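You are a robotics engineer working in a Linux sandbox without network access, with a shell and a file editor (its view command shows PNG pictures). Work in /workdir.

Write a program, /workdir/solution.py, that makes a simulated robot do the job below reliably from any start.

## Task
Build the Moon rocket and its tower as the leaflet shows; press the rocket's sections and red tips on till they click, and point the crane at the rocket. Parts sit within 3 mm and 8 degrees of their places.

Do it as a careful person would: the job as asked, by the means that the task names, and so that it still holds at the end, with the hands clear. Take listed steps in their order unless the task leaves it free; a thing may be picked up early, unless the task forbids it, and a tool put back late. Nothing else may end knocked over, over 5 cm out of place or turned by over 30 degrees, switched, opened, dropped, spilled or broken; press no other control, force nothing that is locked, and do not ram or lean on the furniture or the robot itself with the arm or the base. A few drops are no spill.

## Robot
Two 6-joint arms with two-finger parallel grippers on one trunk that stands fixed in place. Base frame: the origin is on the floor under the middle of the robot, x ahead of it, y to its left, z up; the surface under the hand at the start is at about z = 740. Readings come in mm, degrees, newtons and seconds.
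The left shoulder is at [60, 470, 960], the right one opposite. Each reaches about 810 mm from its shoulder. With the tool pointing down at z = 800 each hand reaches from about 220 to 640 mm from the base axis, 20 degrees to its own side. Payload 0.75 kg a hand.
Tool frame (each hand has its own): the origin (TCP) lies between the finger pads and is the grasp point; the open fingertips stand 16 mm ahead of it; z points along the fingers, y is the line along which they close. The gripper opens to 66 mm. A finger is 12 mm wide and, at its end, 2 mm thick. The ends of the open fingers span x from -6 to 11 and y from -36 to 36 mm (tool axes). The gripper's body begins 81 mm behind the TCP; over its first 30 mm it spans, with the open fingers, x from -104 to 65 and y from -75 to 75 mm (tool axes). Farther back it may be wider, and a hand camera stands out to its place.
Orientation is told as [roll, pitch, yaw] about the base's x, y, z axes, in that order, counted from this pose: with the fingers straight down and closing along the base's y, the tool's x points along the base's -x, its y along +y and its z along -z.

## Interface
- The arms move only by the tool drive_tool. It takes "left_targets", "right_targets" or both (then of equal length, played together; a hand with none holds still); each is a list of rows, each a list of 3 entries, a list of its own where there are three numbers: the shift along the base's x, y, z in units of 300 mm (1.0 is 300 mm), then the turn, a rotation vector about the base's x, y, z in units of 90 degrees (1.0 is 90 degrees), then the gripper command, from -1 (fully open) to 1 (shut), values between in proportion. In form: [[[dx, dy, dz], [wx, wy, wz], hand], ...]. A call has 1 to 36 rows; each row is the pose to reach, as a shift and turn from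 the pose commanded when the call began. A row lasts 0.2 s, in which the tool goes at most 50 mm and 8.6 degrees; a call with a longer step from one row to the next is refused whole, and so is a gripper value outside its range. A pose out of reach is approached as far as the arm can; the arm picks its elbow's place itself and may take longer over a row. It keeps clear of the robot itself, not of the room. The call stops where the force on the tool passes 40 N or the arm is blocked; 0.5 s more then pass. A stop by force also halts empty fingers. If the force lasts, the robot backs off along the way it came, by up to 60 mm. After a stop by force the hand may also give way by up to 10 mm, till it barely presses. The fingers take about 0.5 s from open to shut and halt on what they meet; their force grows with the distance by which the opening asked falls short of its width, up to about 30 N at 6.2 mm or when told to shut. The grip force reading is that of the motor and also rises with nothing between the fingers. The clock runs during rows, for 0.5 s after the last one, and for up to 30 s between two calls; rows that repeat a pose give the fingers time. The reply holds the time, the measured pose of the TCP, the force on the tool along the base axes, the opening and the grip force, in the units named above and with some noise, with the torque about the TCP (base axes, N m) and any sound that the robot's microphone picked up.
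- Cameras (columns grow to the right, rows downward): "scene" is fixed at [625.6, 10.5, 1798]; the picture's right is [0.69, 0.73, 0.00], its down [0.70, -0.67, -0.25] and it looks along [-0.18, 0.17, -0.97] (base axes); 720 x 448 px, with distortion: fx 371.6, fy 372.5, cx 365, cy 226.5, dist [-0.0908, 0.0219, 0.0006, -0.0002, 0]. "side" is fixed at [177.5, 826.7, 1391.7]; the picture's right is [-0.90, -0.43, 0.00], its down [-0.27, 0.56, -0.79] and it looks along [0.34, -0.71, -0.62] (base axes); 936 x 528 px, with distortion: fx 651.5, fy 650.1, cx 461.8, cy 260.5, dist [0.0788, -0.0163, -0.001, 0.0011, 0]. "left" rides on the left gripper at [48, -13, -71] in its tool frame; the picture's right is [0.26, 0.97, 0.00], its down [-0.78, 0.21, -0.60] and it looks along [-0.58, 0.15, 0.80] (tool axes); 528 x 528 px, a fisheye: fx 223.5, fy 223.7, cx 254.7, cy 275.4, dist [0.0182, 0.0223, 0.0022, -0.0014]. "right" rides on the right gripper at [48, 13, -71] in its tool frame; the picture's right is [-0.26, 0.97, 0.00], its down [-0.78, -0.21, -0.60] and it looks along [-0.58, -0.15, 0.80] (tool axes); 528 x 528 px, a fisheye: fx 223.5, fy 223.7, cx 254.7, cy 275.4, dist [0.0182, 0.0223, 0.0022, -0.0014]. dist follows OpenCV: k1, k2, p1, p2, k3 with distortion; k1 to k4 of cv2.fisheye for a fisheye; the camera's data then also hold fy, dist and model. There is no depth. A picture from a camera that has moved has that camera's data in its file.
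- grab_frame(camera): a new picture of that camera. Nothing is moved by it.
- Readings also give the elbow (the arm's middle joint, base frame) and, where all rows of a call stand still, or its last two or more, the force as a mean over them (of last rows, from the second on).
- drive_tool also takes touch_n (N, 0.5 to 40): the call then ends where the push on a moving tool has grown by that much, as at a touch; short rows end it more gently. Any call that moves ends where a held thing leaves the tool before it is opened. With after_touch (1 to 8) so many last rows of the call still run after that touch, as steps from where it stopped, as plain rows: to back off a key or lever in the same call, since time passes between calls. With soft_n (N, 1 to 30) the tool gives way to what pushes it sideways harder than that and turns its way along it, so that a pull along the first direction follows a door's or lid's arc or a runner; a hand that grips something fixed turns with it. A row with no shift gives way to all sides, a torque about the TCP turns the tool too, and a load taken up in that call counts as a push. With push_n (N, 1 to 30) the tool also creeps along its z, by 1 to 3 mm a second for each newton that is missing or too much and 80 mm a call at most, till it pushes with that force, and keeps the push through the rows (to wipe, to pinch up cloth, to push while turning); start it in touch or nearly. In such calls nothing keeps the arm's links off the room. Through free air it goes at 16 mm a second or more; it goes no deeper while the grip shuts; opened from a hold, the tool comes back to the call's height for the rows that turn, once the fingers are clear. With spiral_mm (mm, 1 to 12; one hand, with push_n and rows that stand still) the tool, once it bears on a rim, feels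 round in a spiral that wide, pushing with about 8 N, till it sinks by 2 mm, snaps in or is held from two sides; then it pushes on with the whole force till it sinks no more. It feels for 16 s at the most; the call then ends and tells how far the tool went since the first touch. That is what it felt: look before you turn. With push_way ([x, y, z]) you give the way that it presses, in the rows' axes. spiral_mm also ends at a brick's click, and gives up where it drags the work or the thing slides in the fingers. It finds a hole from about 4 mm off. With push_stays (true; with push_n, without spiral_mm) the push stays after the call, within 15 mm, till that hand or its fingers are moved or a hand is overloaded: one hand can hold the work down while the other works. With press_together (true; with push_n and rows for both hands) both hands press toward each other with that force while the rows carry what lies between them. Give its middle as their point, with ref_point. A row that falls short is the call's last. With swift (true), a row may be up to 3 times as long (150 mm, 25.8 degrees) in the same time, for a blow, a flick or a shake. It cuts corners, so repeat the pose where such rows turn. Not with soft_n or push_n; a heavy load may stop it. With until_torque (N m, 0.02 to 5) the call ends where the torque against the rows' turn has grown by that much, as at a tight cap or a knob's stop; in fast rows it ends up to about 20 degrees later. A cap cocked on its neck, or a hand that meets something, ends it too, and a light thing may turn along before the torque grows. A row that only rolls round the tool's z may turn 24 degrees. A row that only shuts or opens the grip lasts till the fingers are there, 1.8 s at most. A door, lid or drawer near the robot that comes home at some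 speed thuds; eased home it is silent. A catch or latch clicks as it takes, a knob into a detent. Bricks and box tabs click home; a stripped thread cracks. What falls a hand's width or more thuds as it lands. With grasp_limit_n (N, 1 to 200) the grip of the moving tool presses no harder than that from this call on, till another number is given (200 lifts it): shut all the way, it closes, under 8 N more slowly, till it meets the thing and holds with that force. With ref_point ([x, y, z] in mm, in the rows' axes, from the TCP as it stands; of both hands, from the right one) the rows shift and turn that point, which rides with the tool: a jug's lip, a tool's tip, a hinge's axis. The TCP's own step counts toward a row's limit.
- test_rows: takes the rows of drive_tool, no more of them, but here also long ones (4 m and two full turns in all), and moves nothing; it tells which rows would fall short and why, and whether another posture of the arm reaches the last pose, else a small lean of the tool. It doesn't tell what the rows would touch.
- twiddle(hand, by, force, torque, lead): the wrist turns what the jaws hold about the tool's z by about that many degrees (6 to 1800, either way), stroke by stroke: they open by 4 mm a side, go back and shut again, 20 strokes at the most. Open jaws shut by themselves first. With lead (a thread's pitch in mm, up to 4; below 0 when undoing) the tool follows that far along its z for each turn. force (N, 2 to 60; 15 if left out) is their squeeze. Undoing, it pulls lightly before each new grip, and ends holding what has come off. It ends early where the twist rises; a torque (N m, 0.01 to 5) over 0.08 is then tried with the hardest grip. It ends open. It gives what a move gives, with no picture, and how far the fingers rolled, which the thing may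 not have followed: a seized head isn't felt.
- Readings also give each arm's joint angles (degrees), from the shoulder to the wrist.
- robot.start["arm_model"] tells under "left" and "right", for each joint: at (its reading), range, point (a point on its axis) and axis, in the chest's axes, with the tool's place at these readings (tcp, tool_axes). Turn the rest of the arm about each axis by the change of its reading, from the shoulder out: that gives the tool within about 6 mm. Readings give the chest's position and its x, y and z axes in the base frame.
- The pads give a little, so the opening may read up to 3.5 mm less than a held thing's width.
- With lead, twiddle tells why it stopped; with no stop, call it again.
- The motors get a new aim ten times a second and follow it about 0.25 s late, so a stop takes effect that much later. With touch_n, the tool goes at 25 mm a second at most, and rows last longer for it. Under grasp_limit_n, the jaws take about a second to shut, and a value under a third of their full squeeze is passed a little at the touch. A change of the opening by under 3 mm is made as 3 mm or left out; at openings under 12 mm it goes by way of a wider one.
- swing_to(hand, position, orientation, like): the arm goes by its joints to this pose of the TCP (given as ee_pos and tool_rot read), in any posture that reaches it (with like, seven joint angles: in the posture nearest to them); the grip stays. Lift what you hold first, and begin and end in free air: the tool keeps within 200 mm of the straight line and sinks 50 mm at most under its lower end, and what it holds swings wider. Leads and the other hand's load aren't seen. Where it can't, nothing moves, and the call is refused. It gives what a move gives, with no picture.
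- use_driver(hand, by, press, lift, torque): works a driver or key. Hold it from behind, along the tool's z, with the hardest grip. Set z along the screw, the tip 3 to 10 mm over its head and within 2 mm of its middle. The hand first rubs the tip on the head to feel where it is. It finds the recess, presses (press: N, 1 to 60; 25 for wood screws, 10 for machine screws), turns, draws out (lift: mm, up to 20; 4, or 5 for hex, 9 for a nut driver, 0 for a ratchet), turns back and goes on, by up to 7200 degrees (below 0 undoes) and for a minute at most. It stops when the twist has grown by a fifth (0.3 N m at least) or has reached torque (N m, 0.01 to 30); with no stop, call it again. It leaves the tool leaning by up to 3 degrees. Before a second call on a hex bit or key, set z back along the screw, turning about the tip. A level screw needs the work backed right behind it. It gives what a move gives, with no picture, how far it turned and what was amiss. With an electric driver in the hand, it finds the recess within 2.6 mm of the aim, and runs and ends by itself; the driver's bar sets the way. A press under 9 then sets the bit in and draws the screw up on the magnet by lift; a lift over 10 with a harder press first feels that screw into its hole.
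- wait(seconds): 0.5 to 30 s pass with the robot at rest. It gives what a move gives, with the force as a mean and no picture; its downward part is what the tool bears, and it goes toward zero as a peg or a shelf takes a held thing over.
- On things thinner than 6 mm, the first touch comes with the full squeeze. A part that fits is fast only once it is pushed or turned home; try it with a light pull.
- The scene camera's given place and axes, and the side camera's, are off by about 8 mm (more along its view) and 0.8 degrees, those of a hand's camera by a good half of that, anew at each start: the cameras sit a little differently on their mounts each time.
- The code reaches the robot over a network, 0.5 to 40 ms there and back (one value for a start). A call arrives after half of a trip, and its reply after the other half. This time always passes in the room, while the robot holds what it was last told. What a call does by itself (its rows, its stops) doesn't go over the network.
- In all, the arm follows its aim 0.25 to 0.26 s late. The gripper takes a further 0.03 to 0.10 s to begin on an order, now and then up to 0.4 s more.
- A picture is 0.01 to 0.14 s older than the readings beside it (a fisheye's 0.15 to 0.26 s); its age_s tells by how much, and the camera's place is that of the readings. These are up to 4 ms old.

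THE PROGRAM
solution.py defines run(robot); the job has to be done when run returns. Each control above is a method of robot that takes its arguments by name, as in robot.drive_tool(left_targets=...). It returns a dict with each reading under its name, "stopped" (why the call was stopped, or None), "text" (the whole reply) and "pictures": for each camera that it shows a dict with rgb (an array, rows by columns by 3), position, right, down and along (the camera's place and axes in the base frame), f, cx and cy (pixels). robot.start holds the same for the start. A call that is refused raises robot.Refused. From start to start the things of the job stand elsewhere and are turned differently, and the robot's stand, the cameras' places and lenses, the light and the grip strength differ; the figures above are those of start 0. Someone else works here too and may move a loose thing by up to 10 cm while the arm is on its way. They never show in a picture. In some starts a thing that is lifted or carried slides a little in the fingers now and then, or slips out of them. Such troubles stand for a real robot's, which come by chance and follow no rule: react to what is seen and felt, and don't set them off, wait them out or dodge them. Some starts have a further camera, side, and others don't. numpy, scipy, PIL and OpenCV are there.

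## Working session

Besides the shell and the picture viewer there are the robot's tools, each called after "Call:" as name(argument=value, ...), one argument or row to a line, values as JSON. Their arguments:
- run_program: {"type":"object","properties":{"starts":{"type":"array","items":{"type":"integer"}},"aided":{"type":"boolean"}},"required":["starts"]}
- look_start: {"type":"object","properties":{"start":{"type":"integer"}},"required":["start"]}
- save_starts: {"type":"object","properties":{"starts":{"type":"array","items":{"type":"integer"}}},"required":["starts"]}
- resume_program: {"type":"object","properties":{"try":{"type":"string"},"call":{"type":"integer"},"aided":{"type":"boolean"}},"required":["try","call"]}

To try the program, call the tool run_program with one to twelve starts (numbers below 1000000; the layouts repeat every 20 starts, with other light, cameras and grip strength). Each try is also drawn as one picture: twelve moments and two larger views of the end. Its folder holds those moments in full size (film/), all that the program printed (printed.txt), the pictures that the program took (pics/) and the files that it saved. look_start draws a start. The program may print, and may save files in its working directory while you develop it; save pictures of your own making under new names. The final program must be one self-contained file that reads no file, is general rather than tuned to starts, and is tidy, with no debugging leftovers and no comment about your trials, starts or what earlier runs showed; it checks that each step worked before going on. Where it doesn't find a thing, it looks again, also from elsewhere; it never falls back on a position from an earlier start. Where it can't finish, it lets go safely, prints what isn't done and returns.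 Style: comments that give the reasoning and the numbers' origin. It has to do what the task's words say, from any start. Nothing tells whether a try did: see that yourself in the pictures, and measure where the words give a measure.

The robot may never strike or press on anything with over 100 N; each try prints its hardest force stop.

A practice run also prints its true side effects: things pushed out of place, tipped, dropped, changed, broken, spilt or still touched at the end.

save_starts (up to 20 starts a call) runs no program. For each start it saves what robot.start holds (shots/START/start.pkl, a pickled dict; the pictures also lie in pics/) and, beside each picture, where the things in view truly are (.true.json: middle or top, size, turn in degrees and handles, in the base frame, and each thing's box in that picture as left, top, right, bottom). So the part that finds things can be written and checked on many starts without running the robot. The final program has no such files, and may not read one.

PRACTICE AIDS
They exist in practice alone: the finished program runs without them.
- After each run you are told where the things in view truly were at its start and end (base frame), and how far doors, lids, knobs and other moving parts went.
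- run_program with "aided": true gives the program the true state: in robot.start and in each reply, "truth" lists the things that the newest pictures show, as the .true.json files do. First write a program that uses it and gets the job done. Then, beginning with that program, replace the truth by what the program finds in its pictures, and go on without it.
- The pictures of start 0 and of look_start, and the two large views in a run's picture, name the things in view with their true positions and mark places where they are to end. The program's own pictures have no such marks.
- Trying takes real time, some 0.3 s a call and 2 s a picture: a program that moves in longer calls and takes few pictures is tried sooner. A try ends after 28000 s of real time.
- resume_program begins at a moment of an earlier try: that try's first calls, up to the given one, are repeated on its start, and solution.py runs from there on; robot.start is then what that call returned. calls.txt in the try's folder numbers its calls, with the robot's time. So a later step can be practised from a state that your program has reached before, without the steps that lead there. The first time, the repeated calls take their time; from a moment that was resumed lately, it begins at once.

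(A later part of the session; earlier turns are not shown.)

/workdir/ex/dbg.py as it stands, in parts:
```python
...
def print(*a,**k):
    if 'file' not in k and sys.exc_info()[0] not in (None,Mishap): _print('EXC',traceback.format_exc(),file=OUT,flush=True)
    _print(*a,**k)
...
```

View /workdir/v/a.png

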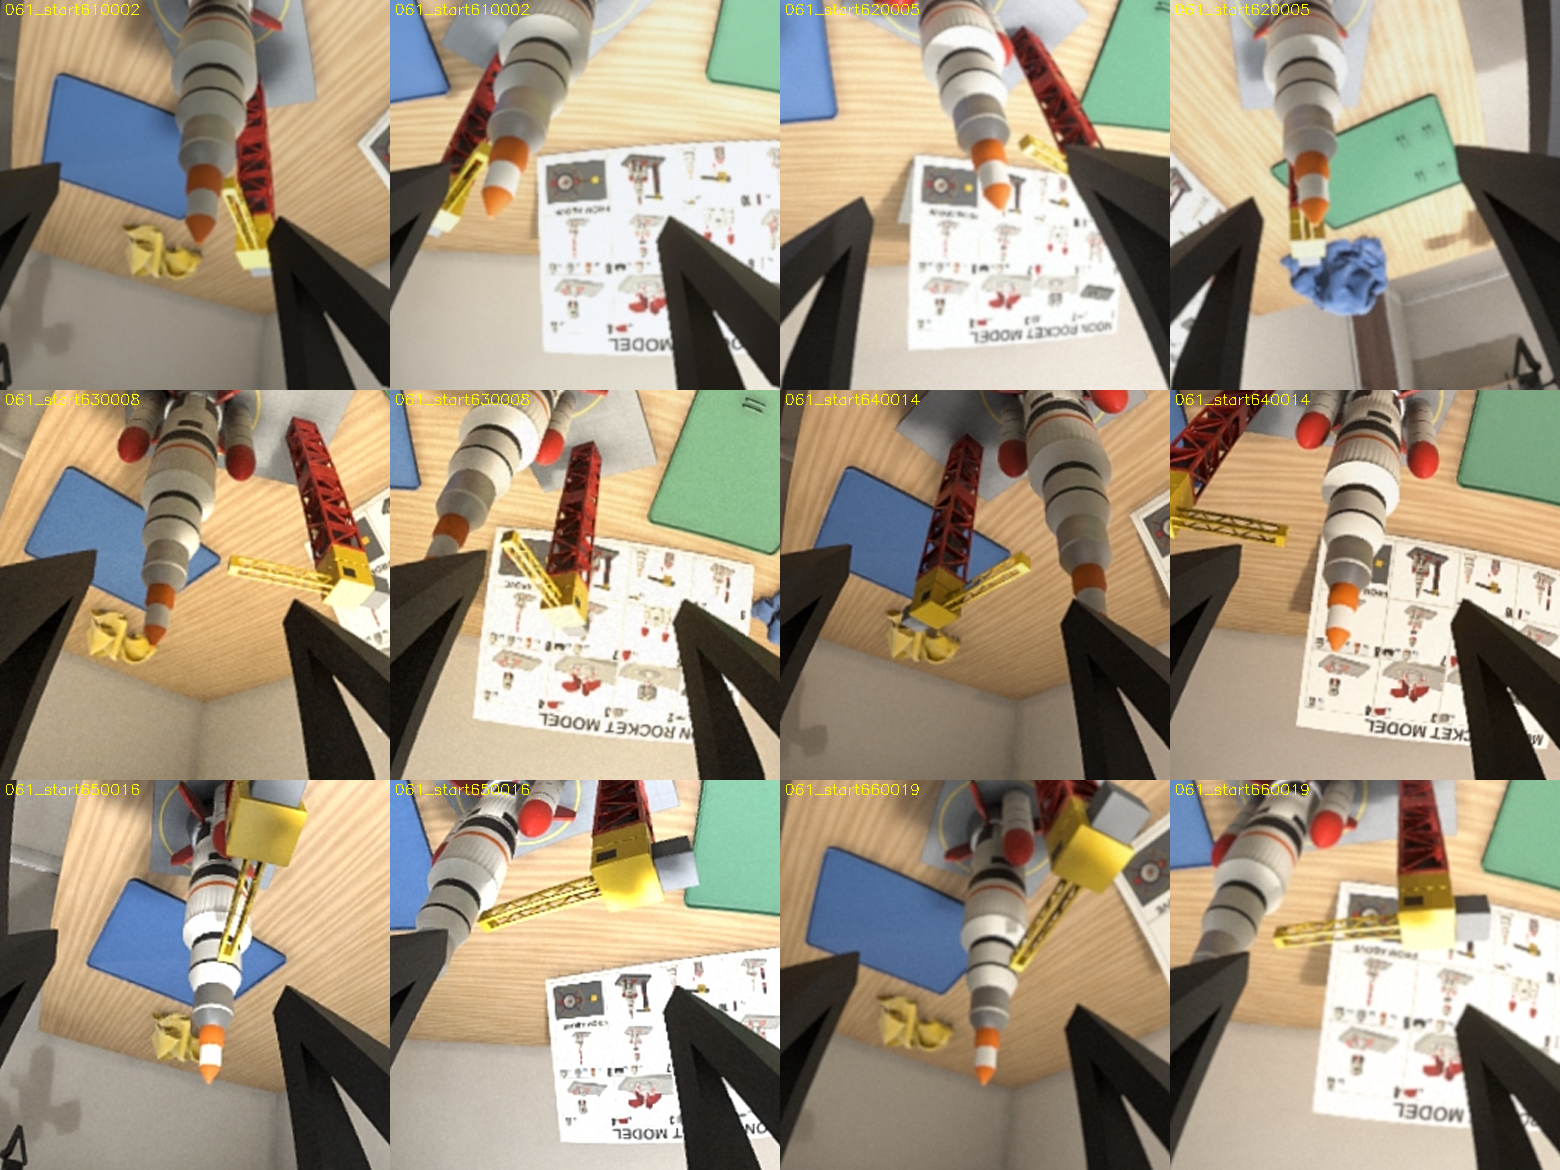

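```bash
cd /workdir && cat > t13.py <<'E'
import numpy as np,cv2,glob
# pad(x,y,yaw), tail(x,y,yaw), capsule(x,y), 4 fins(x,y,yaw), 2 boosters, 2 towers(x,y,yaw), crane yaw
R={510001:[(413,32,175),(373,36,-139),(373,36),[(399,5,-49),(342,9,-138),(346,67,130),(404,62,40)],[(329,39),(417,32)],[(487,26,-95),(487,26,-95)],174],
520004:[(477,26,115),(461,62,-110),(461,62),[(447,23,-110),(474,100,70),(422,76,160),(499,48,-19)],[(442,102),(479,21)],[(509,-42,-65),(509,-42,-65)],115],
530007:[(476,-25,-123),(455,-59,-168),(455,-59),[(464,-99,-78),(446,-18,102),(495,-50,12),(415,-67,-168)],[(431,-96),(479,-21)],[(517,39,57),(517,38,57)],-123],
540009:[(405,41,-158),(368,26,-113),(368,26),[(384,64,67),(351,-11,-114),(330,43,157),(406,11,-22)],[(409,43),(327,10)],[(474,69,-68),(474,69,-68)],-158],
550010:[(408,131,33),(442,153,78),(442,153),[(450,193,79),(433,113,-102),(401,162,168),(482,145,-12)],[(404,129),(479,177)],[(345,90,-57),(345,90,-147)],33],
560017:[(403,-49,-29),(438,-68,-164),(438,-68),[(478,-56,17),(450,-107,-73),(399,-80,-163),(427,-29,106)],[(477,-90),(400,-46)],[(339,-12,-29),(338,-12,61)],-29],
610002:[(420,47,136),(391,75,-89),(391,75),[(390,116,91),(392,34,-89),(350,74,-179),(432,76,1)],[(423,44),(360,106)],[(474,-5,-134),(474,-5,46)],137],
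620005:[(412,-47,-120),(392,-82,-166),(392,-82),[(402,-122,-75),(353,-92,-165),(382,-42,105),(432,-72,15)],[(370,-121),(415,-44)],[(451,18,-30),(450,17,60)],-119],
630008:[(514,137,-150),(480,117,166),(480,117),[(490,157,75),(470,77,-103),(440,127,166),(520,107,-14)],[(441,95),(518,140)],[(579,175,-59),(579,175,-59)],-149],
640014:[(406,132,77),(415,171,-148),(415,171),[(380,149,-148),(437,136,-58),(394,206,121),(450,193,31)],[(425,215),(405,128)],[(389,59,-13),(389,59,-103)],77],
650016:[(390,69,-72),(403,31,-117),(403,31),[(384,-5,-117),(422,68,63),(366,49,153),(440,13,-26)],[(389,74),(417,-11)],[(366,141,-162),(367,140,-162)],-72],
660019:[(425,112,-78),(434,74,147),(434,74),[(469,52,-33),(456,108,59),(399,96,147),(412,39,-122)],[(443,30),(425,117)],[(409,185,13),(409,186,-77)],-77]}
u=lambda a:np.array([np.cos(np.radians(a)),np.sin(np.radians(a))]); w=lambda a,p:abs((a+p/2)%p-p/2); n=np.linalg.norm
for s,(pad,tail,cap,fins,bo,to,cr) in R.items():
    p,y=np.array(pad[:2]),pad[2]; r=p+40*u(y)
    d=[n(tail[:2]-r),n(cap-r)]+[min(n(f[:2]-r-41.2*u(y+45+90*k)) for k in range(4)) for f in fins]+[min(n(b-r-k*44.5*u(y)) for k in(1,-1)) for b in bo]+[n(t[:2]-p+75*u(y)) for t in to]
    a=[w(tail[2]-y-45,90),w(cr-y,360)]+[w(f[2]-y-45,90) for f in fins]+[w(t[2]-y,90) for t in to]
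    print(s,'worst %.1f mm %.0f deg'%(max(d),max(a)))
ims=[]
for s in 610002,620005:
    F=sorted(glob.glob(f'runs/061_start{s}/pics/*t.png'),key=lambda f:int(f.split('/')[-1].split('_')[0]))
    ims.append(np.hstack([cv2.resize(cv2.imread(f)[30:330,115:415],(420,420),interpolation=cv2.INTER_CUBIC) for f in F[-4:]]))
cv2.imwrite('v/a.png',np.vstack(ims))
E
python t13.py; ls runs/061_start610002/film | tail -4
```

```text
510001 worst 1.2 mm 2 deg
520004 worst 1.1 mm 1 deg
530007 worst 1.2 mm 0 deg
540009 worst 1.2 mm 1 deg
550010 worst 0.8 mm 1 deg
560017 worst 1.7 mm 1 deg
610002 worst 0.8 mm 1 deg
620005 worst 1.5 mm 1 deg
630008 worst 1.3 mm 2 deg
640014 worst 0.8 mm 1 deg
650016 worst 1.2 mm 1 deg
660019 worst 1.9 mm 2 deg
08_563s.png
09_698s.png
10_966s.png
11_1059s.png
```

View /workdir/v/a.png

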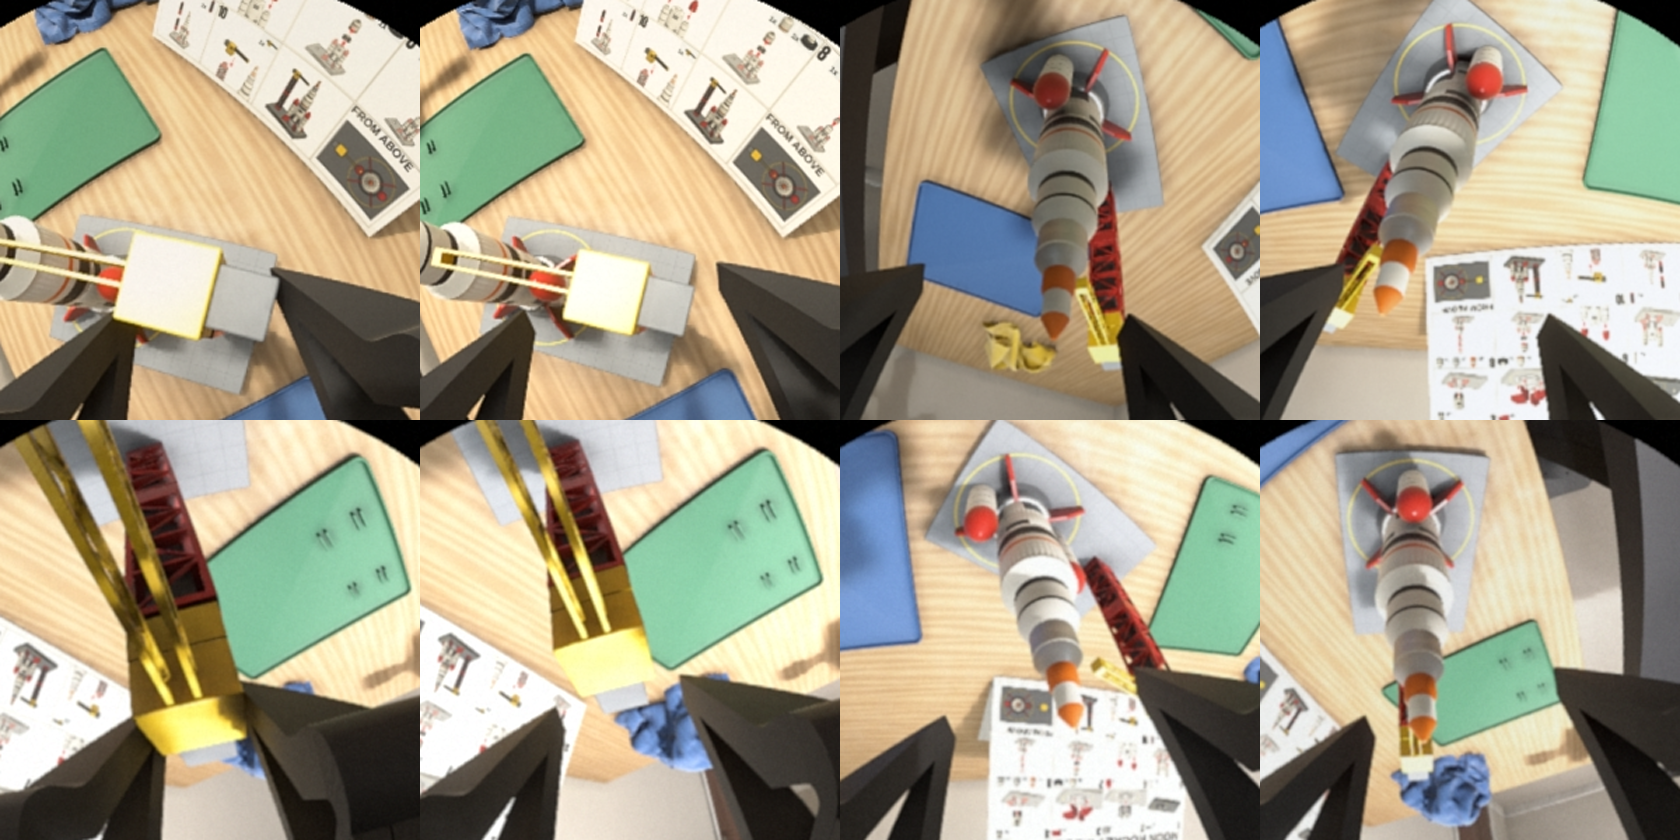

